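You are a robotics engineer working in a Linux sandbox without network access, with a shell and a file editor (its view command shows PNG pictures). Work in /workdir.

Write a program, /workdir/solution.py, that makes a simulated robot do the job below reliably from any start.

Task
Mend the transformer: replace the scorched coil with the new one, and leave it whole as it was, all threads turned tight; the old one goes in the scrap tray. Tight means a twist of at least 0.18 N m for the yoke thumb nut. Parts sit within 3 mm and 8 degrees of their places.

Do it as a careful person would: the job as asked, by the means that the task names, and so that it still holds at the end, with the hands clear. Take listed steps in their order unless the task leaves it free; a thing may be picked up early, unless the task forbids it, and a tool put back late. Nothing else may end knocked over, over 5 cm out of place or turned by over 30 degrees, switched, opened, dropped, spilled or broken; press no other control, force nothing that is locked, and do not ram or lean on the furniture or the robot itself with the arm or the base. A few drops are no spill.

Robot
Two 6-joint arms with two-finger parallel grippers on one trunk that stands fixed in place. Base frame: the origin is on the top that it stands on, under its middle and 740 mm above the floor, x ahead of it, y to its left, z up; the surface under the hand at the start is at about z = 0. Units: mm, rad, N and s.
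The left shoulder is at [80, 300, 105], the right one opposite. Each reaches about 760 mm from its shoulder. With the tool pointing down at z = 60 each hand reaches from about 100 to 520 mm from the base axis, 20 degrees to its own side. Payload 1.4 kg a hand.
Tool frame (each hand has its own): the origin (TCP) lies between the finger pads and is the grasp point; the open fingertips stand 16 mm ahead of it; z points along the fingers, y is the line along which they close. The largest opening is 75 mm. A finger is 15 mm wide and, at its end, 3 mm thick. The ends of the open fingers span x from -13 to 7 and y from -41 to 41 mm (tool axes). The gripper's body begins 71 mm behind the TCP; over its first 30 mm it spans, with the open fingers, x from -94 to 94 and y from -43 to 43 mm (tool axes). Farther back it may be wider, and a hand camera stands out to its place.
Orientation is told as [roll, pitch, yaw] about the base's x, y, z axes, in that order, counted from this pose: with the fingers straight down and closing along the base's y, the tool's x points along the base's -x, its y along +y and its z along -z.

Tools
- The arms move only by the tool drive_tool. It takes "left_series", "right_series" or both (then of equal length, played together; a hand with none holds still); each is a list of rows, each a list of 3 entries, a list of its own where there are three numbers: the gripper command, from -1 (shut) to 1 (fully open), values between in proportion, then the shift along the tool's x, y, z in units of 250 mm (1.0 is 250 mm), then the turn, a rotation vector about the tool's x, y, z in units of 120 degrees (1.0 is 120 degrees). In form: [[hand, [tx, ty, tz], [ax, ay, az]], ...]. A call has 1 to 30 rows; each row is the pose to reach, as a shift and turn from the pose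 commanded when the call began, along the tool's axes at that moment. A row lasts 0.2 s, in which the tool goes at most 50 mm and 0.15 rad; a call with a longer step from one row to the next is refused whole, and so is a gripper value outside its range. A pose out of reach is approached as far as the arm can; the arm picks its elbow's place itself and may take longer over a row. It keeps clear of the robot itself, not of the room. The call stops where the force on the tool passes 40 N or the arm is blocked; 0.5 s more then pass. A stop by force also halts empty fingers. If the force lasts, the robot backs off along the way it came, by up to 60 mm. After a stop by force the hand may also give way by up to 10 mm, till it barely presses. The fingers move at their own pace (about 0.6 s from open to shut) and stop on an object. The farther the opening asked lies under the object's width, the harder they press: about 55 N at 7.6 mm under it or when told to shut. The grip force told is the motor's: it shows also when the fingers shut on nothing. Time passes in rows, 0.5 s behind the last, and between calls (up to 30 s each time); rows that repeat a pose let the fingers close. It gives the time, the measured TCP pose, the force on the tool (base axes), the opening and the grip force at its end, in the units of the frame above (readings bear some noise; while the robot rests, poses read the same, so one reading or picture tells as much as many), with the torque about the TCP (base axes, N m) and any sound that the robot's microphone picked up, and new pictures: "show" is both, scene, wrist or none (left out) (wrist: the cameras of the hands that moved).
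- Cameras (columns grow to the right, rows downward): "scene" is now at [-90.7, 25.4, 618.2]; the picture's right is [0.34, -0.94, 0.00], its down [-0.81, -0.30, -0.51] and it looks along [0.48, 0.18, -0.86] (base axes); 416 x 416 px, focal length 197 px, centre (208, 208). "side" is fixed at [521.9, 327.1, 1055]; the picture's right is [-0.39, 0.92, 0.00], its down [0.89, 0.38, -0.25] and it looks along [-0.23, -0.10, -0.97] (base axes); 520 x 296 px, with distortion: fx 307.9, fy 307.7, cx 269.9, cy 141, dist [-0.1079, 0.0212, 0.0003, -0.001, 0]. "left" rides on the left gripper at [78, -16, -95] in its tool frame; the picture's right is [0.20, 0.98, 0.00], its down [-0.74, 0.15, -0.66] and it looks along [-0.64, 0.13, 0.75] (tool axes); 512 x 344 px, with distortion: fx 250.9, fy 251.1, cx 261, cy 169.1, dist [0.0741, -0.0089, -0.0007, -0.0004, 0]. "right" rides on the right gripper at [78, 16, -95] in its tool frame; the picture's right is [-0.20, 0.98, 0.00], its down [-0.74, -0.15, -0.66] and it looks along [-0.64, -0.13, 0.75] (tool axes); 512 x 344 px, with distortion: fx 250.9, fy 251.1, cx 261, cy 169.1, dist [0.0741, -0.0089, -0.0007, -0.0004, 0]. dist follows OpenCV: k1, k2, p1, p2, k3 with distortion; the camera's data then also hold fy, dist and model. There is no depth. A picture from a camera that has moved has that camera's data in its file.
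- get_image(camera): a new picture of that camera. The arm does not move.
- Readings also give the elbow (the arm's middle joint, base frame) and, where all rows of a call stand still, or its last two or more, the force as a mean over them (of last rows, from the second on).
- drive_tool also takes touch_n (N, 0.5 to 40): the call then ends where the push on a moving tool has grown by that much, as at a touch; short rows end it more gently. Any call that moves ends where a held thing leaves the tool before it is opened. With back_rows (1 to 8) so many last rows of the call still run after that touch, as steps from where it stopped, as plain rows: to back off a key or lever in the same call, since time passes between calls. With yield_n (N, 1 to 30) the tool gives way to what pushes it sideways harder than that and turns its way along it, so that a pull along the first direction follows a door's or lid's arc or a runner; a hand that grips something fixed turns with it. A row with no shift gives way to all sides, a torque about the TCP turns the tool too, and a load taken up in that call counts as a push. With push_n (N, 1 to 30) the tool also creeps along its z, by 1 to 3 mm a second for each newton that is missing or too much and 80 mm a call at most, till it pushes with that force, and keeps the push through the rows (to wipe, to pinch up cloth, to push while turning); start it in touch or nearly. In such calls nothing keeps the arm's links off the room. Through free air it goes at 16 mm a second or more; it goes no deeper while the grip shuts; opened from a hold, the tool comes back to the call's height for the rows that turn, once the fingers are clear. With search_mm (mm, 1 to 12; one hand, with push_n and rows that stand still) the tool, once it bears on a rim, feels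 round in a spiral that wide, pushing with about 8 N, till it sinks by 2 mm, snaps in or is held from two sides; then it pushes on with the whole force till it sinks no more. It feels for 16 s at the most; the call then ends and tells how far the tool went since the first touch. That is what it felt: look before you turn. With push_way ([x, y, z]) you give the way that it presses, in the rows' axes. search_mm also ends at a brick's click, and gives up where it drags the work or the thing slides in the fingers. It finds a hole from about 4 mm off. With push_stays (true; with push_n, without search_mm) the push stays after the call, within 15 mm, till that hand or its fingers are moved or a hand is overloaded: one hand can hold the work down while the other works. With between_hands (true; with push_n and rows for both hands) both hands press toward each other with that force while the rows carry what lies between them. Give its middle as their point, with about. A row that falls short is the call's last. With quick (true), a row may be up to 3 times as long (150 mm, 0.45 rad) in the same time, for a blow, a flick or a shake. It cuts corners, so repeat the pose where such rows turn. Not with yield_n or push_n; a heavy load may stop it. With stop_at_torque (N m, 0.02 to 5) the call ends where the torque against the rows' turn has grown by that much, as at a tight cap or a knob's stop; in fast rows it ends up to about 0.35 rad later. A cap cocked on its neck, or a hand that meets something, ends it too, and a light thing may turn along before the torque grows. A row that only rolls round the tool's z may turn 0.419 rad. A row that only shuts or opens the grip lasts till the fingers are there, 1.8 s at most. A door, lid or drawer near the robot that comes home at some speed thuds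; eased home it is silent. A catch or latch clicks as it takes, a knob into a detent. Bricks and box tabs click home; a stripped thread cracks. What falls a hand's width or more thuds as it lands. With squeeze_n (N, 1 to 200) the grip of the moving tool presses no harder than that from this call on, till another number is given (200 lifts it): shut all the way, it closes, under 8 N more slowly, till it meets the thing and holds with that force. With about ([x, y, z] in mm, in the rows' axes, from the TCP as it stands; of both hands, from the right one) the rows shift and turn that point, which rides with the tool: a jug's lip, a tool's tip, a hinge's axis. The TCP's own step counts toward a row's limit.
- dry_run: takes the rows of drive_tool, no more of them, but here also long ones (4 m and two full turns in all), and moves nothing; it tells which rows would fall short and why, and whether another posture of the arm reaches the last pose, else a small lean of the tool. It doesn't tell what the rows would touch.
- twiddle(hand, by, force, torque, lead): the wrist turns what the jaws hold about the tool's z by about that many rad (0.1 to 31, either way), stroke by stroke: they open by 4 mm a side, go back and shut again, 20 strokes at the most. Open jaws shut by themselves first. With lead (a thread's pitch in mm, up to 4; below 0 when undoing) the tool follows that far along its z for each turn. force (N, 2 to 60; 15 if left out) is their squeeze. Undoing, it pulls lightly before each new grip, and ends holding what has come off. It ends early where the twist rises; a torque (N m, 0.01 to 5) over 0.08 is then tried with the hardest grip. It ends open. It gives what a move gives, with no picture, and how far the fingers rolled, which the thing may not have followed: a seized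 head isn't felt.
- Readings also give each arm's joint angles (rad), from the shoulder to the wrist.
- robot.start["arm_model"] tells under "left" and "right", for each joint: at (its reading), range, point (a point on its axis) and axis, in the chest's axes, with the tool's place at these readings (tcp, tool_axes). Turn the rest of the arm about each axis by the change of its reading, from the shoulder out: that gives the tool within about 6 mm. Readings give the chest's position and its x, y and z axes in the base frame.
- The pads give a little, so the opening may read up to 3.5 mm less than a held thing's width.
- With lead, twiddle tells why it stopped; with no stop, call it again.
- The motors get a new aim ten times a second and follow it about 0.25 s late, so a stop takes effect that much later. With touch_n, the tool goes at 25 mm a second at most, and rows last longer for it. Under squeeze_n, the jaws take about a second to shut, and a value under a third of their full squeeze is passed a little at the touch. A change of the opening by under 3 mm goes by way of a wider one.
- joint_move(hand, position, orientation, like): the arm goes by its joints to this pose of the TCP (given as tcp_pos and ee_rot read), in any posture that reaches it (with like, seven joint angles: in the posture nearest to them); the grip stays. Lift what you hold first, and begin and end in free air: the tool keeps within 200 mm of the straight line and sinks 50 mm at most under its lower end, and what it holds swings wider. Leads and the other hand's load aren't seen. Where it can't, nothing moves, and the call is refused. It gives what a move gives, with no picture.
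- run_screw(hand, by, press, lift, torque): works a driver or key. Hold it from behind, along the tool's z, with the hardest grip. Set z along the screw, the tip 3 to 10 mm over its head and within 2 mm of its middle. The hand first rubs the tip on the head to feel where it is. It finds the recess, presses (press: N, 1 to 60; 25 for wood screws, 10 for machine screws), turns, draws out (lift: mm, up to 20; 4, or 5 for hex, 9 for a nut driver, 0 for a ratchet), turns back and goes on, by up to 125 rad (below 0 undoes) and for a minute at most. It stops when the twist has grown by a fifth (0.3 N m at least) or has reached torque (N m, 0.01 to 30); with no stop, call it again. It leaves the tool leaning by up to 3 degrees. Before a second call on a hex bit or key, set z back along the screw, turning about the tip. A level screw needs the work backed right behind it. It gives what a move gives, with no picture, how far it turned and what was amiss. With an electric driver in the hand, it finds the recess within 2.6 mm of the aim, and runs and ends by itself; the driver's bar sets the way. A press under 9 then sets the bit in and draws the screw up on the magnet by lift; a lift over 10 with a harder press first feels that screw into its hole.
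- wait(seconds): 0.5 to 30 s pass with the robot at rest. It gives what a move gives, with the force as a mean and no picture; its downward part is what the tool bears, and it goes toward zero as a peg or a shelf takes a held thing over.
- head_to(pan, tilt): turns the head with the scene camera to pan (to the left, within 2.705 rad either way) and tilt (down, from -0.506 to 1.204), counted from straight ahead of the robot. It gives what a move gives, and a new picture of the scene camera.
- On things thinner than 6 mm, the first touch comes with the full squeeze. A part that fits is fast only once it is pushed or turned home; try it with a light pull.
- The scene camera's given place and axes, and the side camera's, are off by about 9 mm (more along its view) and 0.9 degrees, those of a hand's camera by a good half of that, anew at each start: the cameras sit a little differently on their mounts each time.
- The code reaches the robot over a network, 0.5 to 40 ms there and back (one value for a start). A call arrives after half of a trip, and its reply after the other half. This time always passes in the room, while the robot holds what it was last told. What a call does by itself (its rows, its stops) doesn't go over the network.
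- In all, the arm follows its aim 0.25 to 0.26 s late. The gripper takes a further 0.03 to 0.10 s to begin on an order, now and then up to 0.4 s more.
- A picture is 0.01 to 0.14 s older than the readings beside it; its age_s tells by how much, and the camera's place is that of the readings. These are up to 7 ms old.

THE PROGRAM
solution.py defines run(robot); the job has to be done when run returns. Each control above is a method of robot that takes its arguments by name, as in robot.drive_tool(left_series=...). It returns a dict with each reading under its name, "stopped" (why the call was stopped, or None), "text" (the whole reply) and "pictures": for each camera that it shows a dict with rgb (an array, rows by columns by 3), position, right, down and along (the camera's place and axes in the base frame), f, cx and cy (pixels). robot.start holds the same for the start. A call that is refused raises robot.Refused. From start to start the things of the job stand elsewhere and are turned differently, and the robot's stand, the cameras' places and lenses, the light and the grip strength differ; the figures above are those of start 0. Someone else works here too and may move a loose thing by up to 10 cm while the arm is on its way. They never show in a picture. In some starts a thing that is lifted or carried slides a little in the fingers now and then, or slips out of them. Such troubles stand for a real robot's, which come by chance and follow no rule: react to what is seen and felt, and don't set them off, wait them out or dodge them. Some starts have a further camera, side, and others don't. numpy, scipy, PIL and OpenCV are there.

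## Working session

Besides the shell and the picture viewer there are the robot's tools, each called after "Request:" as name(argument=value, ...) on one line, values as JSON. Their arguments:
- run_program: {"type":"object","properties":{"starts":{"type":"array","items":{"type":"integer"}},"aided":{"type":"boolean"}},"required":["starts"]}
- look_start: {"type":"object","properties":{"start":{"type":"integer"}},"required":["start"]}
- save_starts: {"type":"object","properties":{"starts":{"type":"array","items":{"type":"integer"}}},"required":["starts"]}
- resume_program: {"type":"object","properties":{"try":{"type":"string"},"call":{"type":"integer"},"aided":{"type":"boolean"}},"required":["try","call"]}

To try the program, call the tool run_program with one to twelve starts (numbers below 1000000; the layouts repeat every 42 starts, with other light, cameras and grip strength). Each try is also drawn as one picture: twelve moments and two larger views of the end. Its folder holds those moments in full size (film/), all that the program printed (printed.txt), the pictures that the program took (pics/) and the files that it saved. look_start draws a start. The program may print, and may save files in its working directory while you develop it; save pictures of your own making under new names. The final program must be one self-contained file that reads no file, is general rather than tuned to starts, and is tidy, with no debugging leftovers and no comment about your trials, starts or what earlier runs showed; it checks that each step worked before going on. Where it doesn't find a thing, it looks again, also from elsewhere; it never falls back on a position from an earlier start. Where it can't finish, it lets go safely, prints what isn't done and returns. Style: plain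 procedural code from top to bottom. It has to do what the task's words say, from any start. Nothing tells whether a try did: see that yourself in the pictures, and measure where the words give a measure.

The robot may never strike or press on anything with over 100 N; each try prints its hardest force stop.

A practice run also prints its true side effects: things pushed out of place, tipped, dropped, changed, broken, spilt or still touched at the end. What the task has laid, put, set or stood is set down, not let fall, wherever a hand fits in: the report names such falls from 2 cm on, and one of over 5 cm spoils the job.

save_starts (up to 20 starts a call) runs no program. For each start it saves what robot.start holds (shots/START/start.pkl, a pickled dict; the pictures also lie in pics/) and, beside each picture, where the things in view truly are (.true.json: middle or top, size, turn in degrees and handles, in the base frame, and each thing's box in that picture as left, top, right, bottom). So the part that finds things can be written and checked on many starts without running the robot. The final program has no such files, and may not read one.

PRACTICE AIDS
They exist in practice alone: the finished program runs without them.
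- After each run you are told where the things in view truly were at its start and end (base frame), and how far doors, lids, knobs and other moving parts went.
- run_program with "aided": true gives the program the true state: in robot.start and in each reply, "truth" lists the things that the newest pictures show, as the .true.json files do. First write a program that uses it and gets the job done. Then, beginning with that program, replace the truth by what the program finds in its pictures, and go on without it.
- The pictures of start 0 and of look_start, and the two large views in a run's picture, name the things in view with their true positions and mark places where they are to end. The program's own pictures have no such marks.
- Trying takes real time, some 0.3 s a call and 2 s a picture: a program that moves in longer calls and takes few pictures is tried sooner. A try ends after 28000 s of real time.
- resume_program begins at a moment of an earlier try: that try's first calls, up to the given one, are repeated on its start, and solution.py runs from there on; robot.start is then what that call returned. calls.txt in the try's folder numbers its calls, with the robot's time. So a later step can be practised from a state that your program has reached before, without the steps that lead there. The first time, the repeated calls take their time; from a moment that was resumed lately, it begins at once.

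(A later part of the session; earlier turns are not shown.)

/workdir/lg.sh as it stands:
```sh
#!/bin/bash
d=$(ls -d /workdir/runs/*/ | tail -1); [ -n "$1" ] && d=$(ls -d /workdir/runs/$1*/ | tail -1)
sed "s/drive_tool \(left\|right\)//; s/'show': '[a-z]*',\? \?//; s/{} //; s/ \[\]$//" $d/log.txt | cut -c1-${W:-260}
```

View /workdir/runs/019_start0/film.png

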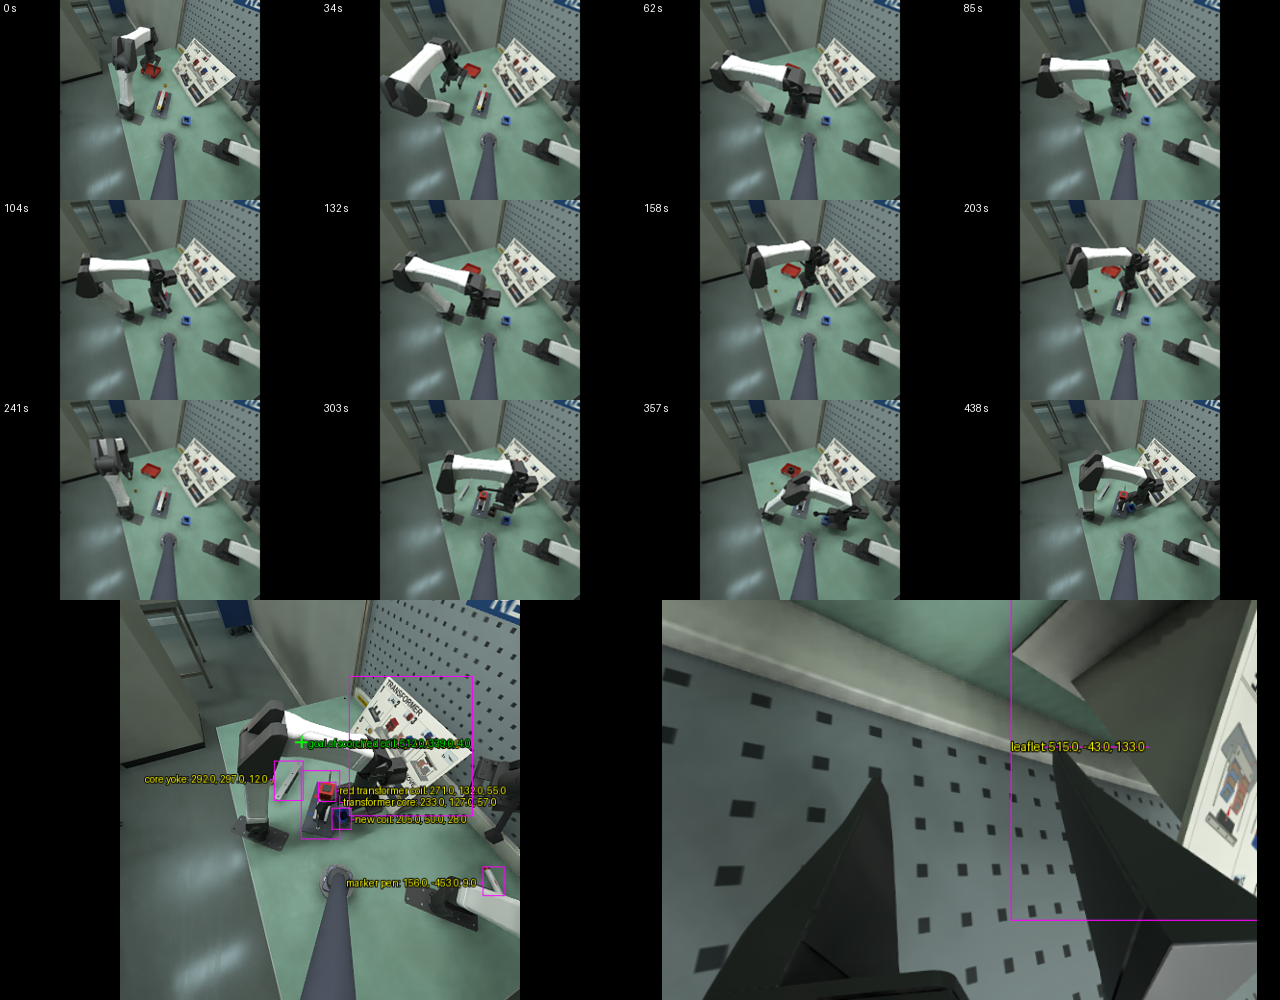

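```bash
cd /workdir && W=230 ./lg.sh 019_start0 | grep -v "   spot" | sed -n '/old coil., .tray/,/pick out new coil/p' | head -90; ls runs/019_start0 | head -100 | tr '\n' ' '
```

```text
STEP bring ('old coil', 'tray')
grasp old coil tray 20.4 yaw 3.14 tilt 0.3
#122  16 t 278.9 p [194.2, 121.2, 156.0] [0.009, -0.314, 0.089] F [1.9, -2.1, 1.4] T [0.04, 0.08, -0.05] gap 71.9 0.0
#123  1 t 279.6 p [194.1, 121.2, 156.0] [0.009, -0.314, 0.089] F [1.8, -1.2, 1.1] T [0.02, 0.05, -0.08] gap 71.9 0.1
  watch transformer 0.96 0.78 (233.5 122.4 1.2 | yaw -172.7 lean 0.7) [ -0.96   0.96   2.63   2.46 -18.78  37.82]
#124  7 t 281.9 p [197.7, 120.8, 104.9] [0.007, -0.318, 0.094] F [0.4, -2.0, 1.0] T [-0.01, 0.05, 0.02] gap 71.9 0.1
#125  1 t 282.6 p [197.7, 120.8, 104.9] [0.007, -0.318, 0.094] F [-0.7, -1.0, 0.4] T [0.02, 0.05, 0.02] gap 71.9 0.1
  watch transformer 0.88 0.69 (233.1 122.9 1.2 | yaw -172.5 lean 0.8) [ -0.9    1.37   3.25   3.26 -19.14  37.42]
#126  5 t 284.5 p [195.9, 121.6, 72.1] [0.002, -0.321, 0.094] F [0.0, -1.0, 1.1] T [0.03, 0.03, 0.0] gap 71.9 0.0
#127  1 t 285.2 p [195.9, 121.6, 72.1] [0.002, -0.321, 0.094] F [-0.3, -0.5, 1.5] T [0.0, 0.03, -0.02] gap 71.9 0.0
  watch transformer 0.81 0.74 (231.5 122.7 1.3 | yaw -172.7 lean 0.8) [ -0.67   1.96   3.87   3.84 -19.24  36.82]
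#128  3 t 286.8 p [196.2, 120.8, 71.7] [0.0, -0.321, 0.094] F [0.1, 0.3, -1.2] T [0.04, 0.02, 0.01] gap 71.9 0.0
#129  1 t 288.2 p [196.3, 119.9, 72.0] [-0.003, -0.323, 0.094] F [-0.9, 2.0, -0.2] T [-0.02, -0.03, 0.01] gap 49.8 54.9
#130  13 t 291.3 p [196.6, 122.8, 127.0] [0.007, -0.316, 0.094] F [-1.6, 1.6, -3.7] T [-0.01, -0.04, 0.05] gap 49.8 55.4
#131  20 t 293.6 p [287.9, 125.0, 191.7] [-0.081, -0.326, 0.602] F [2.2, -1.3, 0.6] T [-0.03, 0.04, 0.02] gap 0.0 41.9 ['stopped in row 8 (left hand): the held thing left the tool; the commanded pose is now the measured one']
SETBACK the old coil slipped out of the fingers
#132  1 t 294.3 p [288.1, 126.3, 191.4] [-0.077, -0.326, 0.6] F [0.7, 0.0, 0.3] T [-0.03, -0.08, 0.01] gap 0.0 42.0
#133  1 t 295.2 p [288.1, 126.3, 191.5] [-0.078, -0.325, 0.602] F [0.4, -1.9, 0.6] T [0.05, -0.03, 0.06] gap 18.2 0.0
STEP bring ('old coil', 'tray')
#134  15 t 298.7 p [267.9, 142.9, 168.4] [0.018, -0.016, -0.709] F [-1.8, 1.4, -1.0] T [0.0, -0.04, 0.01] gap 18.2 0.0
#135  1 t 299.4 p [267.9, 142.9, 168.4] [0.018, -0.016, -0.709] F [-2.2, 0.4, -1.7] T [0.03, -0.08, 0.01] gap 18.2 0.0
pick out old coil left [0.55] (186.5 33.8 -0.7 | yaw 89.8 lean 0.3)
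grasp old coil tray 13.45 yaw 3.14 tilt 0.0
#136  11 t 302.9 p [192.3, 30.4, 157.8] [0.026, -0.01, -1.614] F [-1.1, 1.3, -0.1] T [0.03, 0.04, 0.01] gap 71.9 0.1
#137  1 t 303.6 p [192.3, 30.4, 157.9] [0.026, -0.01, -1.614] F [-0.7, 1.1, -0.9] T [-0.02, 0.0, 0.05] gap 71.9 0.0
  watch old coil 0.82 0.82 (186.2 32.0 3.0 | yaw 89.8 lean 0.4) [ -0.82   2.14   4.85   4.27 -19.06  36.28]
#138  10 t 306.5 p [189.1, 33.7, 72.8] [0.023, -0.007, -1.614] F [0.2, 0.2, 2.1] T [0.04, 0.02, 0.01] gap 71.9 0.0
#139  1 t 307.2 p [189.0, 33.8, 72.8] [0.023, -0.005, -1.614] F [0.0, -0.1, 0.8] T [0.01, 0.03, -0.02] gap 71.9 0.1
  watch old coil 0.74 0.81 (185.3 31.6 3.2 | yaw 89.7 lean 0.2) [ -0.82   2.14   4.85   4.27 -19.06  36.28]
#140  5 t 309.0 p [189.8, 32.0, 40.3] [0.021, 0.002, -1.611] F [0.0, 0.1, 1.0] T [0.01, 0.03, 0.0] gap 71.9 0.0
#141  1 t 309.7 p [189.8, 32.0, 40.3] [0.021, 0.002, -1.611] F [0.6, 0.6, 1.5] T [0.02, 0.0, 0.03] gap 71.9 0.2
  watch old coil 0.72 0.74 (185.7 31.6 3.4 | yaw 89.9 lean 0.2) [ -0.82   2.14   4.85   4.27 -19.06  36.28]
#142  3 t 311.1 p [190.6, 31.0, 41.0] [0.021, 0.0, -1.609] F [-0.3, 0.2, -1.1] T [0.0, 0.04, 0.02] gap 71.9 0.1
#143  1 t 312.5 p [191.2, 29.6, 42.3] [0.021, -0.004, -1.609] F [-1.4, 1.2, -0.1] T [0.04, 0.01, 0.06] gap 49.8 55.3
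#144  6 t 314.2 p [191.4, 31.0, 60.9] [0.016, 0.009, -1.609] F [-0.3, -0.1, -3.6] T [-0.02, -0.04, 0.02] gap 49.8 54.9
#145  30 t 321.0 p [313.5, 174.0, 172.6] [-0.091, -0.11, 0.407] F [2.3, -0.9, -0.9] T [0.01, 0.0, -0.03] gap 49.8 55.3
#146  29 t 327.3 p [507.6, 350.0, 172.5] [-0.18, 0.024, 1.926] F [-4.7, -0.6, -4.7] T [0.01, -0.04, -0.05] gap 49.8 54.7
#147  1 t 328.0 p [507.6, 350.0, 172.5] [-0.18, 0.024, 1.926] F [-4.4, -0.1, -4.1] T [0.01, -0.05, -0.04] gap 49.8 55.1
  watch tray 0.85 0.93 (510.8 334.7 -4.0 | yaw 81.8 lean 0.6) [ -0.82   2.14   4.85   4.27 -19.06  36.28]
  load 0.67 slid [0.9 0.2 4.7 | 0.1 -2.9 -0.0]
     on thing [14.0 -0.3 135.0 | 3.8 -13.0 -148.5]
#148  30 t 335.2 p [503.3, 334.8, 152.0] [0.124, 0.089, -1.742] F [1.4, -0.5, -0.7] T [0.08, 0.06, 0.07] gap 49.8 55.0
#149  4 t 336.5 p [502.3, 332.7, 88.2] [0.0, 0.056, -1.752] F [1.6, 0.2, -1.0] T [0.03, -0.01, 0.0] gap 49.8 55.3
#150  5 t 338.0 p [505.8, 333.7, 52.1] [0.007, 0.063, -1.752] F [-3.8, -0.9, -2.4] T [-0.04, -0.02, -0.02] gap 49.8 55.4
#151  4 t 339.4 p [507.4, 335.0, 47.7] [0.017, 0.068, -1.751] F [4.1, -1.3, 4.2] T [0.05, 0.2, 0.06] gap 49.8 55.0
set down old coil (504.0 333.5 3.8 | yaw 81.7 lean 0.5) 3.8
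#152  1 t 340.1 p [507.4, 334.9, 47.8] [0.018, 0.067, -1.751] F [0.8, -0.5, 2.5] T [0.07, 0.14, 0.05] gap 49.8 54.9
#153  1 t 341.0 p [507.3, 335.1, 47.8] [0.018, 0.067, -1.751] F [1.0, -1.4, 0.7] T [0.0, 0.03, 0.03] gap 67.7 0.1
#154  5 t 342.5 p [506.7, 336.0, 76.9] [0.009, 0.066, -1.749] F [-1.1, -0.3, -1.5] T [-0.03, -0.03, 0.04] gap 67.7 0.1
CHECKPOINT 154 next step 5
real 702
STEP bring ('new coil', 'transformer')
grasp new coil transformer 13.09 yaw -1.57 tilt 0.0
#155  27 t 348.7 p [166.2, -70.9, 158.4] [0.038, -0.164, -1.435] F [-0.8, 4.0, -3.2] T [-0.01, -0.01, -0.06] gap 71.6 0.0
#156  1 t 349.4 p [166.2, -71.0, 158.4] [0.038, -0.164, -1.435] F [-0.9, 3.6, -2.7] T [-0.03, -0.02, 0.0] gap 71.6 0.0
  watch new coil 0.76 0.91 (157.1 -71.7 5.4 | yaw 9.9 lean 0.6) [ -0.82   2.14   4.85   4.27 -19.06  36.28]
#157  10 t 352.2 p [163.1, -74.2, 73.3] [0.023, -0.009, -1.438] F [-0.2, 4.4, -0.4] T [-0.02, -0.02, -0.01] gap 71.6 0.1
#158  1 t 353.0 p [163.1, -74.4, 73.4] [0.023, -0.011, -1.438] F [0.9, 0.2, 0.0] T [-0.02, -0.02, 0.0] gap 71.6 0.0
  watch new coil 0.78 0.89 (154.8 -72.0 6.2 | yaw 9.6 lean 0.3) [ -0.82   2.14   4.85   4.27 -19.06  36.28]
#159  4 t 354.6 p [158.2, -73.7, 43.3] [0.023, -0.011, -1.438] F [0.7, -3.1, 0.7] T [0.05, -0.01, -0.02] gap 71.6 0.1
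#160  1 t 355.3 p [157.8, -73.6, 43.1] [0.023, -0.011, -1.44] F [1.3, -0.9, 1.3] T [0.05, 0.02, -0.02] gap 71.6 0.0
  watch new coil 0.77 0.87 (154.4 -72.2 6.0 | yaw 9.7 lean 0.5) [ -0.82   2.14   4.85   4.27 -19.06  36.28]
#161  3 t 356.7 p [160.1, -75.4, 45.2] [0.023, -0.009, -1.436] F [-0.9, 4.0, -0.2] T [0.01, -0.02, -0.02] gap 71.6 0.0
#162  1 t 358.1 p [160.5, -75.2, 45.2] [0.019, -0.008, -1.443] F [0.2, 3.8, 0.2] T [-0.01, -0.01, 0.02] gap 49.8 55.0
#163  6 t 359.8 p [159.6, -74.8, 62.4] [0.019, 0.002, -1.44] F [0.0, 2.1, -3.5] T [-0.03, -0.03, -0.03] gap 49.8 54.8
#164  21 t 364.1 p [199.3, 100.5, 188.9] [0.077, 0.033, -2.869] F [0.0, 1.9, -2.4] T [0.01, -0.01, -0.05] gap 0.0 42.2 ['heard: thud', 'stopped in row 18 (left hand): the held thing left the tool; the commanded pose is now the mea
SETBACK the new coil slipped out of the fingers
#165  1 t 364.9 p [200.1, 98.4, 188.5] [0.068, 0.033, -2.869] F [-0.4, 1.2, -1.4] T [0.04, 0.0, -0.04] gap 0.0 42.6
#166  1 t 365.8 p [200.3, 98.4, 188.6] [0.068, 0.033, -2.868] F [-2.0, 2.0, -2.1] T [-0.03, -0.01, 0.04] gap 18.2 0.0
STEP bring ('new coil', 'transformer')
#167  19 t 370.1 p [185.6, 124.1, 166.8] [0.019, 0.0, -1.012] F [-1.7, -0.1, -1.7] T [0.0, 0.03, -0.04] gap 18.2 0.0
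#168  1 t 370.9 p [185.7, 124.1, 166.8] [0.019, 0.0, -1.012] F [-1.4, 1.1, -1.8] T [0.01, 0.03, -0.02] gap 18.2 0.1
pick out new coil left [0.46] (208.0 41.4 0.6 | yaw 44.7 lean 0.4)
calls.txt cp_104.pkl cp_121.pkl cp_154.pkl cp_20.pkl cp_62.pkl film film.png log.pkl log.txt map_left_020.png o_012_spot_tran.jpg o_015_spot_tran.jpg o_016_watch.jpg o_018_watch.jpg o_020_spot_new.jpg o_020_spot_tray.jpg o_020_watch.jpg o_022_watch.jpg o_024_watch.jpg o_026_watch.jpg o_029_watch.jpg o_038_watch.jpg o_047_watch.jpg o_064_watch.jpg o_066_watch.jpg o_068_watch.jpg o_071_watch.jpg o_080_watch.jpg o_089_watch.jpg o_106_watch.jpg o_108_watch.jpg o_110_watch.jpg o_123_watch.jpg o_125_watch.jpg o_127_watch.jpg o_135_spot_old.jpg o_137_watch.jpg o_139_watch.jpg o_141_watch.jpg o_147_watch.jpg o_156_watch.jpg o_158_watch.jpg o_160_watch.jpg o_168_spot_new.jpg o_170_watch.jpg o_172_lost.jpg o_177_spot_new.jpg o_179_watch.jpg o_181_watch.jpg o_183_lost.jpg o_188_spot_new.jpg o_190_watch.jpg o_192_watch.jpg o_194_lost.jpg o_199_spot_new.jpg o_201_watch.jpg o_203_watch.jpg o_205_lost.jpg o_210_spot_new.jpg o_212_watch.jpg o_214_lost.jpg pics printed.txt solution.py 
```

```bash
cd /workdir && grep -v "^#\|   spot" runs/019_start3/log.txt | cut -c1-150 | sed 's/ \[ *[-0-9. ]*\]$//' | head -170
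```

```text
STEP survey ()
fingers [0.98 0.97 0.9  0.84 0.81] [4.6 3.3 7.4 | -0.1 0.1 -0.3]
pick out transformer left [0.04 0.04 0.57 0.57 0.62] (234.6 128.2 5.0 | yaw -125.5 lean 0.6)
pick out transformer left [0.74] (228.8 135.1 -2.1 | yaw -125.5 lean 0.5)
  watch transformer 0.92 0.78 (225.1 135.9 -0.2 | yaw -125.7 lean 0.1)
  watch transformer 0.94 0.79 (226.9 136.3 0.6 | yaw -125.7 lean 0.8)
  watch transformer 0.94 0.85 (223.0 133.6 -0.7 | yaw -124.3 lean 0.9)
pick out tray left [0.86 0.83 0.8  0.69 0.06 0.85 0.81 0.84] (451.6 213.4 -6.2 | yaw 41.8 lean 0.9)
pick out new coil left [0.   0.   0.04 0.   0.67 0.69 0.6  0.7 ] (203.5 -60.6 -1.8 | yaw 41.0 lean 0.4)
CHECKPOINT 20 next step 1
real 89
STEP bring ('first nut', 'bench')
strokes (np.float64(0.0), np.float64(-0.805863510581766), np.float64(2.8941364894182344)) radius 265.7900429977136
  watch transformer 0.88 0.0 (224.6 133.6 0.1 | yaw -123.8 lean 0.7)
  watch transformer 0.88 0.0 (225.1 135.0 0.5 | yaw -123.4 lean 0.5)
  watch transformer 0.88 0.0 (225.3 135.1 0.4 | yaw -123.3 lean 0.4)
  watch transformer 0.91 0.79 (225.7 137.0 0.6 | yaw -123.3 lean 0.9)
  watch transformer 0.91 0.79 (226.5 137.8 1.1 | yaw -123.3 lean 1.1)
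  watch transformer 0.9 0.78 (225.9 137.0 1.1 | yaw -123.4 lean 0.9)
  pull 8.5
free place first nut 0.21 (310.7 400.0 0.0 | yaw -144.0 lean 0.0)
  load 0.96 slid [-1.3 0.2 -1.0 | -0.1 -0.4 -0.0]
set down first nut (311.5 401.1 -2.2 | yaw -144.2 lean 0.3) -2.2
CHECKPOINT 62 next step 2
real 310
STEP bring ('second nut', 'bench')
strokes (np.float64(0.0), np.float64(-0.099288477539897), np.float64(3.600711522460103)) radius 232.65846851264027
  watch transformer 0.95 0.84 (222.8 131.5 -0.9 | yaw -123.9 lean 1.0)
  watch transformer 0.96 0.81 (224.0 132.0 -0.5 | yaw -123.7 lean 1.0)
  watch transformer 0.91 0.76 (224.9 131.8 -0.6 | yaw -123.6 lean 0.8)
  watch transformer 0.84 0.0 (225.3 135.0 -4.1 | yaw -123.6 lean 0.6)
  watch transformer 0.87 0.0 (226.2 134.5 -3.1 | yaw -123.5 lean 0.6)
  watch transformer 0.86 0.0 (226.7 133.9 -2.1 | yaw -123.5 lean 0.5)
  pull 8.2
free place second nut 0.43 (217.9 363.0 0.0 | yaw 175.5 lean 0.0)
  load 0.93 slid [-0.5 0.3 -1.1 | -0.1 0.5 0.0]
set down second nut (217.7 364.0 -1.4 | yaw 175.5 lean 0.3) -1.4
CHECKPOINT 104 next step 3
real 531
STEP bring ('yoke', 'bench')
grasp yoke bench 8.36 yaw 3.14 tilt 0.0
  watch transformer 0.9 0.82 (226.8 132.3 1.3 | yaw -123.9 lean 0.3)
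  watch transformer 0.87 0.79 (227.0 132.2 1.2 | yaw -123.9 lean 0.3)
  watch transformer 0.85 0.81 (227.3 132.7 0.7 | yaw -123.6 lean 0.3)
free place yoke 1.34 (360.2 479.8 0.0 | yaw 176.6 lean 0.0)
  load 0.65 slid [-0.5 0.2 -0.6 | -0.0 -0.9 0.0]
set down yoke (361.9 480.8 7.6 | yaw 176.6 lean 0.6) 7.6
CHECKPOINT 121 next step 4
real 595
STEP bring ('old coil', 'tray')
grasp old coil tray 19.52 yaw 0.0 tilt 0.3
  watch transformer 0.95 0.0 (224.8 129.4 1.1 | yaw -123.9 lean 0.6)
  watch transformer 0.86 0.0 (226.5 131.1 1.5 | yaw -123.6 lean 0.5)
  watch transformer 0.82 0.0 (226.2 131.5 1.2 | yaw -123.4 lean 0.5)
  watch tray 0.83 0.0 (460.6 218.9 -4.5 | yaw 41.9 lean 0.8)
  load 0.77 slid [-0.9 0.1 -1.5 | -0.1 -0.2 0.2]
     on thing [-15.3 12.8 144.1 | -4.0 -0.5 29.6]
set down old coil (450.4 221.4 3.9 | yaw 72.0 lean 0.1) 4.4
CHECKPOINT 139 next step 5
real 670
STEP bring ('new coil', 'transformer')
grasp new coil transformer 14.94 yaw 3.14 tilt 0.0
  watch new coil 0.81 0.93 (206.1 -62.5 4.7 | yaw 40.7 lean 0.3)
  watch new coil 0.75 0.95 (205.5 -62.6 5.4 | yaw 40.7 lean 0.5)
  watch new coil 0.74 0.92 (203.7 -63.2 5.7 | yaw 40.7 lean 0.6)
  watch transformer 0.91 0.0 (228.2 132.0 1.3 | yaw -123.5 lean 0.5)
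  load 0.68 slid [0.7 -0.0 1.5 | -0.1 -0.4 0.1]
     on thing [43.1 0.0 131.5 | 2.4 2.9 -179.8]
  watch transformer 0.8 0.0 (228.0 133.1 1.1 | yaw -123.6 lean 0.8)
  load 0.64 slid [0.7 -0.1 1.4 | -0.1 -0.4 0.1]
     on thing [40.5 0.1 86.2 | 0.3 0.1 179.9]
  watch transformer 0.76 0.0 (227.7 132.5 0.5 | yaw -123.6 lean 1.0)
  load 0.61 slid [0.7 -0.1 1.4 | -0.1 -0.4 0.0]
     on thing [39.4 -0.5 82.7 | -0.4 -0.2 -179.9]
  watch transformer 0.78 0.0 (227.2 131.3 0.0 | yaw -123.6 lean 1.1)
  load 0.6 slid [0.7 0.0 1.5 | -0.2 -0.3 -0.0]
     on thing [40.0 1.3 80.1 | 0.3 1.7 -179.9]
SEARCH
  watch transformer 0.76 0.0 (225.9 129.9 -0.1 | yaw -123.8 lean 1.2)
  load 0.58 slid [0.7 0.0 1.5 | -0.2 -0.3 -0.1]
     on thing [39.3 1.8 79.8 | 1.1 -1.7 179.9]
  watch transformer 1.0 0.0 (225.9 130.5 0.4 | yaw -123.9 lean 0.8)
  load 0.65 slid [0.7 0.0 1.5 | -0.2 -0.4 -0.1]
     on thing [45.6 2.0 85.1 | 0.4 -0.2 -180.0]
  watch transformer 0.97 0.0 (226.5 130.5 0.4 | yaw -123.9 lean 0.6)
  load 0.64 slid [0.7 -0.0 1.5 | -0.2 -0.4 -0.1]
     on thing [45.1 0.2 81.4 | -0.1 0.7 179.9]
  watch transformer 0.97 0.0 (227.4 131.3 -0.2 | yaw -123.6 lean 0.5)
  load 0.63 slid [0.7 -0.0 1.4 | -0.2 -0.4 -0.1]
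     on thing [44.7 0.2 80.4 | -1.0 -0.7 179.7]
SEARCH
  watch transformer 0.91 0.0 (224.9 129.3 -0.4 | yaw -123.8 lean 0.8)
  load 0.59 slid [0.7 0.0 1.4 | -0.3 -0.3 -0.2]
     on thing [42.1 1.9 80.6 | 4.3 -2.5 179.5]
  watch transformer 0.98 0.0 (226.9 131.8 0.1 | yaw -123.6 lean 0.3)
  load 0.61 slid [0.7 -0.0 1.5 | -0.2 -0.3 -0.2]
     on thing [58.9 -0.9 84.1 | -0.3 -0.4 179.2]
  watch transformer 1.0 0.0 (227.3 132.6 0.3 | yaw -123.5 lean 0.4)
  load 0.67 slid [0.7 -0.0 1.5 | -0.2 -0.3 -0.2]
     on thing [55.6 -2.8 80.1 | 0.5 0.4 179.4]
  watch transformer 0.97 0.0 (227.7 131.7 -0.4 | yaw -123.6 lean 0.4)
  load 0.68 slid [0.7 -0.0 1.5 | -0.2 -0.3 -0.2]
     on thing [53.5 -2.8 80.4 | -0.7 -1.7 179.6]
SEARCH
  watch transformer 0.99 0.0 (225.9 130.5 -0.5 | yaw -123.5 lean 0.7)
  load 0.66 slid [0.6 0.0 1.5 | -0.2 -0.3 -0.2]
     on thing [52.3 -2.3 79.6 | -2.7 2.5 -179.7]
  watch transformer 0.97 0.0 (227.1 131.5 0.0 | yaw -123.6 lean 0.4)
  load 0.62 slid [0.7 -0.0 1.5 | -0.1 -0.2 -0.2]
     on thing [59.2 -7.9 84.9 | 0.8 0.8 179.9]
  watch transformer 0.98 0.0 (227.5 131.6 0.1 | yaw -123.6 lean 0.3)
  load 0.65 slid [0.6 0.0 1.5 | -0.1 -0.3 -0.2]
     on thing [59.2 -6.2 80.1 | -0.1 0.0 -180.0]
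  watch transformer 0.96 0.0 (227.5 131.3 -0.5 | yaw -123.6 lean 0.4)
  load 0.67 slid [0.7 -0.0 1.5 | -0.1 -0.3 -0.2]
     on thing [57.8 -12.5 79.9 | 0.6 0.0 179.8]
SEARCH
  watch transformer 0.97 0.0 (225.9 130.9 -0.7 | yaw -123.8 lean 0.5)
  load 0.66 slid [0.7 0.0 1.5 | -0.1 -0.2 -0.3]
     on thing [57.3 -10.5 80.0 | 0.7 -2.4 179.5]
SETBACK the new coil doesn't go on
STEP bring ('new coil', 'transformer')
  watch transformer 0.87 0.0 (228.5 132.4 0.8 | yaw -123.5 lean 0.4)
  load 0.68 slid [0.6 0.0 1.5 | -0.1 -0.3 -0.2]
     on thing [67.0 -14.5 132.4 | -1.2 -2.8 179.6]
  watch transformer 0.89 0.0 (229.3 132.8 -0.7 | yaw -123.5 lean 0.2)
  load 0.69 slid [0.7 0.0 1.5 | -0.1 -0.3 -0.2]
     on thing [77.9 -19.3 113.6 | -7.3 -3.1 178.9]
  watch transformer 0.89 0.0 (228.1 134.3 -4.2 | yaw -123.7 lean 0.6)
  load 0.69 slid [0.7 0.0 1.5 | -0.2 -0.4 -0.2]
     on thing [77.9 -18.6 113.3 | -7.3 -3.8 179.1]
SETBACK the left arm was stopped: stopped in row 23 (left hand): the force on the tool passed its limit at 41 N (the readings are from after the stop)
STEP bring ('new coil', 'transformer')
  watch transformer 0.98 0.0 (228.7 132.2 1.2 | yaw -123.6 lean 0.1)
  load 0.65 slid [0.6 0.1 1.5 | -0.4 -0.7 -0.2]
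     on thing [21.5 2.4 129.6 | 0.4 -2.8 179.6]
  watch transformer 0.7 0.0 (227.7 132.7 0.5 | yaw -123.9 lean 0.3)
  load 0.58 slid [0.7 0.1 1.4 | -0.5 -0.7 -0.3]
     on thing [25.4 2.6 82.5 | -2.1 -0.1 -179.7]
  watch transformer 0.71 0.0 (227.6 132.5 0.3 | yaw -123.8 lean 0.4)
  load 0.62 slid [0.7 -0.1 1.3 | -0.3 -0.6 -0.3]
     on thing [30.0 1.4 81.3 | 1.3 0.8 179.8]
  watch transformer 0.73 0.0 (227.9 131.7 -0.2 | yaw -123.5 lean 0.6)
  load 0.61 slid [0.7 -0.0 1.4 | -0.4 -0.6 -0.2]
     on thing [35.3 3.0 79.8 | 0.5 -1.3 179.5]
SEARCH
  watch transformer 0.73 0.0 (226.3 130.2 -0.2 | yaw -123.7 lean 0.9)
  load 0.57 slid [0.6 0.0 1.5 | -0.4 -0.7 -0.3]
     on thing [34.5 3.4 80.4 | 4.2 -1.5 179.3]
  watch transformer 0.99 0.0 (227.4 131.7 0.1 | yaw -123.6 lean 0.6)
  load 0.62 slid [0.6 0.0 1.4 | -0.5 -0.7 -0.3]
     on thing [44.5 3.4 86.8 | 0.3 -0.3 179.8]
  watch transformer 0.93 0.0 (227.8 131.8 -0.0 | yaw -123.5 lean 0.4)
  load 0.62 slid [0.6 0.1 1.5 | -0.4 -0.7 -0.4]
     on thing [43.2 2.6 83.6 | 0.1 -0.2 -179.9]
  watch transformer 0.8 0.0 (228.6 132.4 -0.2 | yaw -123.5 lean 0.6)
  load 0.64 slid [0.7 0.0 1.4 | -0.4 -0.6 -0.3]
     on thing [42.5 1.1 80.0 | 0.2 1.1 -179.9]
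SEARCH
  watch transformer 0.67 0.0 (227.4 131.7 -0.3 | yaw -123.5 lean 0.9)
  load 0.87 slid [1.0 -0.1 1.1 | -0.3 -0.6 -0.4]
     on thing [39.7 -1.1 35.0 | -1.2 -1.3 180.0]
  watch transformer 0.74 0.0 (227.6 132.5 -0.3 | yaw -123.5 lean 1.0)
  load 0.84 slid [1.0 -0.1 1.0 | -0.3 0.0 -0.4]
     on thing [39.5 -1.2 35.0 | -1.2 -1.5 179.8]
CHECKPOINT 223 next step 6
real 1186
STEP bring ('yoke', 'transformer')
grasp yoke transformer 9.74 yaw 3.14 tilt 0.4
  watch yoke 0.98 0.0 (360.2 481.2 -0.7 | yaw 177.5 lean 1.4)
```

```bash
cd /workdir && W=200 ./lg.sh 019_start3 | grep -v "   spot\|  load\|  watch" | sed -n '/^#140/,/^#200/p' | cut -c1-190
```

```text
#140  30 t 328.8 p [255.1, 116.0, 160.0] [0.147, -0.059, -0.879] F [1.0, -0.1, 0.6] T [0.03, 0.0, 0.06] gap 71.8 0.0
#141  25 t 334.4 p [207.6, -58.4, 161.9] [0.104, -0.017, -2.459] F [-1.2, 3.9, -3.3] T [0.01, -0.04, -0.01] gap 71.8 0.1
#142  1 t 335.1 p [207.6, -58.4, 161.9] [0.104, -0.017, -2.459] F [-1.4, 3.8, -1.5] T [0.0, -0.04, 0.04] gap 71.8 0.1
#143  10 t 338.0 p [209.7, -63.7, 76.0] [0.005, 0.009, -2.461] F [-0.4, 0.2, 1.6] T [0.02, 0.01, 0.02] gap 71.8 0.0
#144  1 t 338.7 p [209.7, -63.6, 75.9] [0.005, 0.009, -2.461] F [-0.5, 0.8, 0.3] T [0.02, -0.04, 0.05] gap 71.8 0.0
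#145  5 t 340.6 p [208.3, -63.4, 42.7] [0.006, 0.01, -2.456] F [-1.1, 3.6, 0.2] T [-0.01, 0.04, -0.03] gap 71.8 0.1
#146  1 t 341.4 p [207.4, -63.5, 42.4] [0.003, 0.011, -2.457] F [0.3, 0.3, 0.7] T [-0.02, 0.02, 0.02] gap 71.8 0.0
#147  3 t 342.8 p [206.7, -63.8, 42.8] [0.004, 0.014, -2.464] F [-0.2, 3.2, -0.8] T [-0.03, 0.05, -0.01] gap 71.8 0.0
#148  1 t 344.4 p [206.2, -65.7, 44.3] [0.005, 0.012, -2.464] F [-0.5, -1.2, 1.0] T [-0.07, 0.05, -0.01] gap 49.7 50.7
#149  6 t 346.2 p [206.1, -63.8, 61.1] [-0.014, 0.012, -2.462] F [0.3, 0.8, -3.9] T [-0.06, 0.0, 0.01] gap 49.7 51.1
#150  14 t 349.7 p [207.8, 97.8, 172.2] [0.037, -0.012, -2.182] F [-0.1, -2.7, -1.0] T [0.0, 0.03, -0.01] gap 49.7 51.0
#151  1 t 350.5 p [207.8, 97.9, 172.1] [0.037, -0.012, -2.182] F [-0.1, -1.9, -0.1] T [0.0, -0.01, 0.01] gap 49.7 51.0
     on thing [43.1 0.0 131.5 | 2.4 2.9 -179.8]
#152  6 t 352.6 p [210.2, 99.2, 127.0] [-0.002, 0.012, -2.187] F [-0.4, -0.4, -1.0] T [0.02, 0.02, 0.03] gap 49.7 50.7
#153  1 t 353.4 p [210.2, 99.2, 126.9] [-0.002, 0.012, -2.187] F [1.0, -1.3, -1.1] T [0.03, 0.02, 0.02] gap 49.7 50.8
     on thing [40.5 0.1 86.2 | 0.3 0.1 179.9]
#154  3 t 354.9 p [210.5, 100.6, 123.1] [-0.003, 0.01, -2.186] F [0.1, -3.4, -0.7] T [0.02, -0.02, 0.05] gap 49.7 50.9
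#155  1 t 355.7 p [210.5, 100.6, 123.0] [-0.005, 0.01, -2.185] F [1.1, -3.1, -1.2] T [0.04, 0.02, 0.03] gap 49.7 51.2
     on thing [39.4 -0.5 82.7 | -0.4 -0.2 -179.9]
#156  3 t 357.2 p [210.9, 100.1, 123.0] [-0.002, 0.01, -2.185] F [0.8, -1.4, -2.4] T [0.02, -0.04, 0.03] gap 49.7 51.3
#157  6 t 359.0 p [210.7, 99.2, 120.4] [0.014, 0.0, -2.185] F [0.5, -4.4, 5.7] T [0.1, 0.14, 0.0] gap 49.7 51.5
#158  1 t 359.7 p [210.8, 99.3, 120.3] [0.014, 0.0, -2.185] F [0.1, -2.8, 7.3] T [0.13, 0.15, 0.04] gap 49.7 50.7
     on thing [40.0 1.3 80.1 | 0.3 1.7 -179.9]
SEARCH
#159  3 {'push_n': 6, 'search_mm': 4} t 376.9 p [210.2, 97.9, 120.0] [0.012, 0.014, -2.194] F [-0.3, 2.1, 5.3] T [0.03, 0.19, 0.06] gap 49.7 50.9 ['the left tool went since the first touch: 
#160  1 t 377.6 p [210.1, 97.9, 120.0] [0.012, 0.014, -2.194] F [0.3, 0.2, 6.2] T [-0.06, 0.16, 0.01] gap 49.7 51.0
     on thing [39.3 1.8 79.8 | 1.1 -1.7 179.9]
#161  3 t 379.2 p [207.1, 92.7, 125.6] [-0.007, 0.003, -2.194] F [-1.1, 1.9, -3.9] T [-0.01, -0.08, -0.02] gap 49.7 51.0
#162  1 t 380.0 p [207.2, 92.6, 125.6] [-0.007, 0.003, -2.194] F [-1.2, 1.3, -3.8] T [-0.04, -0.06, -0.02] gap 49.7 51.0
     on thing [45.6 2.0 85.1 | 0.4 -0.2 -180.0]
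#163  3 t 381.5 p [206.1, 93.3, 122.0] [-0.008, 0.009, -2.196] F [0.7, -2.3, -1.2] T [0.02, 0.02, -0.01] gap 49.7 51.2
#164  1 t 382.2 p [206.1, 93.3, 121.9] [-0.01, 0.009, -2.196] F [0.9, -2.1, -0.9] T [0.01, 0.01, -0.03] gap 49.7 50.8
     on thing [45.1 0.2 81.4 | -0.1 0.7 179.9]
#165  3 t 383.8 p [206.7, 95.8, 122.9] [-0.005, 0.005, -2.194] F [1.0, -3.4, -0.1] T [-0.03, 0.01, 0.01] gap 49.7 51.3
#166  6 t 385.5 p [206.8, 94.6, 120.3] [0.007, 0.0, -2.194] F [0.6, -4.6, 6.7] T [0.18, 0.13, 0.01] gap 49.7 51.1
#167  1 t 386.3 p [206.9, 94.7, 120.3] [0.007, 0.0, -2.194] F [0.6, -4.8, 7.1] T [0.18, 0.15, 0.05] gap 49.7 50.9
     on thing [44.7 0.2 80.4 | -1.0 -0.7 179.7]
SEARCH
#168  3 {'push_n': 6, 'search_mm': 4} t 403.4 p [205.8, 92.7, 120.6] [0.021, 0.054, -2.199] F [1.6, -0.2, 8.5] T [0.09, 0.23, -0.06] gap 49.7 51.6 ['the left tool went since the first touch:
#169  1 t 404.1 p [205.8, 92.7, 120.6] [0.021, 0.054, -2.201] F [2.5, 0.2, 8.5] T [0.09, 0.17, -0.04] gap 49.7 50.6
     on thing [42.1 1.9 80.6 | 4.3 -2.5 179.5]
#170  3 t 405.7 p [197.0, 83.0, 124.3] [0.005, 0.008, -2.204] F [-0.9, 1.4, -3.3] T [0.01, -0.05, 0.01] gap 49.7 51.3
#171  1 t 406.4 p [197.1, 83.0, 124.4] [0.005, 0.008, -2.204] F [-1.4, 1.0, -3.8] T [0.0, -0.02, -0.01] gap 49.7 51.4
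     on thing [58.9 -0.9 84.1 | -0.3 -0.4 179.2]
#172  3 t 407.9 p [198.0, 87.1, 120.7] [-0.004, 0.015, -2.199] F [0.1, -3.3, 1.0] T [0.0, -0.04, 0.05] gap 49.7 51.0
#173  1 t 408.7 p [198.0, 87.1, 120.7] [-0.004, 0.015, -2.199] F [0.5, -3.0, 0.9] T [0.04, -0.05, 0.01] gap 49.7 50.8
     on thing [55.6 -2.8 80.1 | 0.5 0.4 179.4]
#174  3 t 410.2 p [200.2, 91.1, 120.7] [-0.002, 0.007, -2.199] F [-1.0, -1.4, -0.7] T [0.0, -0.12, -0.01] gap 49.7 50.6
#175  8 t 412.3 p [198.9, 89.3, 120.4] [0.021, 0.002, -2.198] F [-1.1, -4.2, 9.1] T [0.21, 0.06, 0.08] gap 49.7 51.5
#176  1 t 413.1 p [198.9, 89.3, 120.4] [0.021, 0.002, -2.198] F [-1.2, -4.3, 8.4] T [0.18, 0.1, 0.06] gap 49.7 50.5
     on thing [53.5 -2.8 80.4 | -0.7 -1.7 179.6]
SEARCH
#177  3 {'push_n': 6, 'search_mm': 4} t 430.2 p [197.8, 87.9, 119.8] [0.026, 0.035, -2.185] F [1.1, -1.2, 6.9] T [0.22, 0.05, -0.02] gap 49.7 50.9 ['the left tool went since the first touch:
#178  1 t 430.9 p [197.8, 87.9, 119.8] [0.026, 0.035, -2.185] F [0.2, -1.5, 7.4] T [0.21, 0.01, -0.04] gap 49.7 51.3
     on thing [52.3 -2.3 79.6 | -2.7 2.5 -179.7]
#179  3 t 432.5 p [191.4, 86.0, 125.2] [-0.006, 0.016, -2.192] F [-1.4, 1.8, -4.5] T [0.02, -0.1, 0.02] gap 49.7 51.1
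#180  1 t 433.2 p [191.4, 85.9, 125.3] [-0.006, 0.016, -2.192] F [-2.3, 2.3, -3.2] T [-0.02, -0.07, 0.04] gap 49.7 50.8
     on thing [59.2 -7.9 84.9 | 0.8 0.8 179.9]
#181  4 t 434.9 p [192.8, 85.4, 120.6] [0.005, 0.01, -2.191] F [0.4, -4.0, -0.4] T [0.06, -0.08, 0.03] gap 49.7 51.2
#182  1 t 435.7 p [192.8, 85.4, 120.6] [0.005, 0.01, -2.191] F [-1.3, -2.6, 0.4] T [0.05, -0.06, 0.05] gap 49.7 50.9
     on thing [59.2 -6.2 80.1 | -0.1 0.0 -180.0]
#183  4 t 437.4 p [190.0, 87.9, 120.8] [-0.009, 0.016, -2.196] F [-1.7, -1.6, 0.1] T [-0.04, -0.11, 0.03] gap 49.7 50.8
#184  11 t 440.2 p [188.2, 89.6, 119.9] [0.006, 0.014, -2.194] F [-3.2, -3.2, 8.3] T [-0.01, -0.1, 0.04] gap 49.7 50.5
#185  1 t 440.9 p [188.3, 89.6, 119.9] [0.006, 0.014, -2.194] F [-3.1, -2.6, 8.5] T [-0.01, -0.09, 0.03] gap 49.7 51.4
     on thing [57.8 -12.5 79.9 | 0.6 0.0 179.8]
SEARCH
#186  3 {'push_n': 6, 'search_mm': 4} t 458.2 p [187.8, 89.1, 119.9] [0.03, 0.014, -2.204] F [-1.4, 1.4, 6.1] T [0.14, -0.07, 0.05] gap 49.7 51.1 ['the left tool went since the first touch: 
#187  1 t 458.9 p [187.9, 89.2, 119.9] [0.031, 0.014, -2.204] F [-1.0, 0.0, 6.2] T [0.12, -0.01, 0.04] gap 49.7 51.5
     on thing [57.3 -10.5 80.0 | 0.7 -2.4 179.5]
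SETBACK the new coil doesn't go on
#188  1 t 460.1 p [175.5, 92.8, 121.1] [0.031, 0.077, -2.178] F [5.3, 4.5, -1.7] T [-0.01, 0.08, 0.09] gap 49.7 51.1
#189  5 t 461.6 p [152.8, 80.0, 151.8] [0.025, 0.077, -2.18] F [0.4, -0.1, -3.1] T [0.0, -0.06, 0.0] gap 49.7 50.5
STEP bring ('new coil', 'transformer')
#190  7 t 463.6 p [181.7, 86.1, 173.7] [0.039, -0.003, -2.197] F [0.4, -1.1, -4.0] T [-0.04, -0.02, 0.04] gap 49.7 51.4
#191  1 t 464.3 p [181.7, 86.0, 173.7] [0.039, -0.005, -2.197] F [0.2, -1.3, -2.1] T [-0.04, -0.05, 0.03] gap 49.7 51.0
     on thing [67.0 -14.5 132.4 | -1.2 -2.8 179.6]
#192  7 t 466.7 p [173.7, 81.5, 153.2] [0.044, -0.07, -2.209] F [-6.3, -0.4, 19.7] T [-0.35, 0.08, -0.02] gap 49.7 50.9
#193  1 t 467.4 p [173.8, 81.6, 153.2] [0.044, -0.07, -2.207] F [-5.5, -0.4, 20.0] T [-0.34, 0.09, -0.05] gap 49.7 50.4
     on thing [77.9 -19.3 113.6 | -7.3 -3.1 178.9]
#194  7 t 469.8 p [173.9, 81.9, 149.4] [0.04, -0.065, -2.206] F [-7.8, 1.2, 25.5] T [-0.52, 0.02, -0.09] gap 49.7 51.0
#195  1 t 470.5 p [174.0, 82.0, 149.4] [0.04, -0.066, -2.206] F [-8.6, 1.3, 24.7] T [-0.49, 0.07, -0.09] gap 49.7 50.4
     on thing [77.9 -18.6 113.3 | -7.3 -3.8 179.1]
#196  7 t 472.9 p [174.1, 82.6, 148.7] [0.042, -0.063, -2.208] F [-10.2, 1.9, 30.1] T [-0.65, 0.02, -0.12] gap 49.7 50.9
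#197  25 t 478.0 p [169.9, 86.8, 153.1] [0.052, -0.064, -2.203] F [-0.1, 2.2, 2.4] T [-0.08, -0.01, -0.01] gap 49.7 51.0 ['stopped in row 23 (left hand): the force on the tool passed its lim
SETBACK the left arm was stopped: stopped in row 23 (left hand): the force on the tool passed its limit at 41 N (the readings are from after the stop); the commanded pose is now the measured
#198  1 t 478.7 p [181.4, 94.3, 152.4] [0.066, -0.056, -2.204] F [-0.9, -2.8, 3.5] T [-0.09, 0.1, -0.01] gap 49.7 50.9
STEP bring ('new coil', 'transformer')
#199  5 t 480.3 p [220.5, 113.6, 170.5] [0.026, 0.03, -2.196] F [-1.5, 3.1, -4.1] T [-0.04, 0.0, 0.02] gap 49.7 50.7
#200  1 t 481.0 p [220.5, 113.6, 170.6] [0.026, 0.03, -2.196] F [-1.2, 1.4, -4.1] T [-0.06, -0.01, 0.01] gap 49.7 51.0
```

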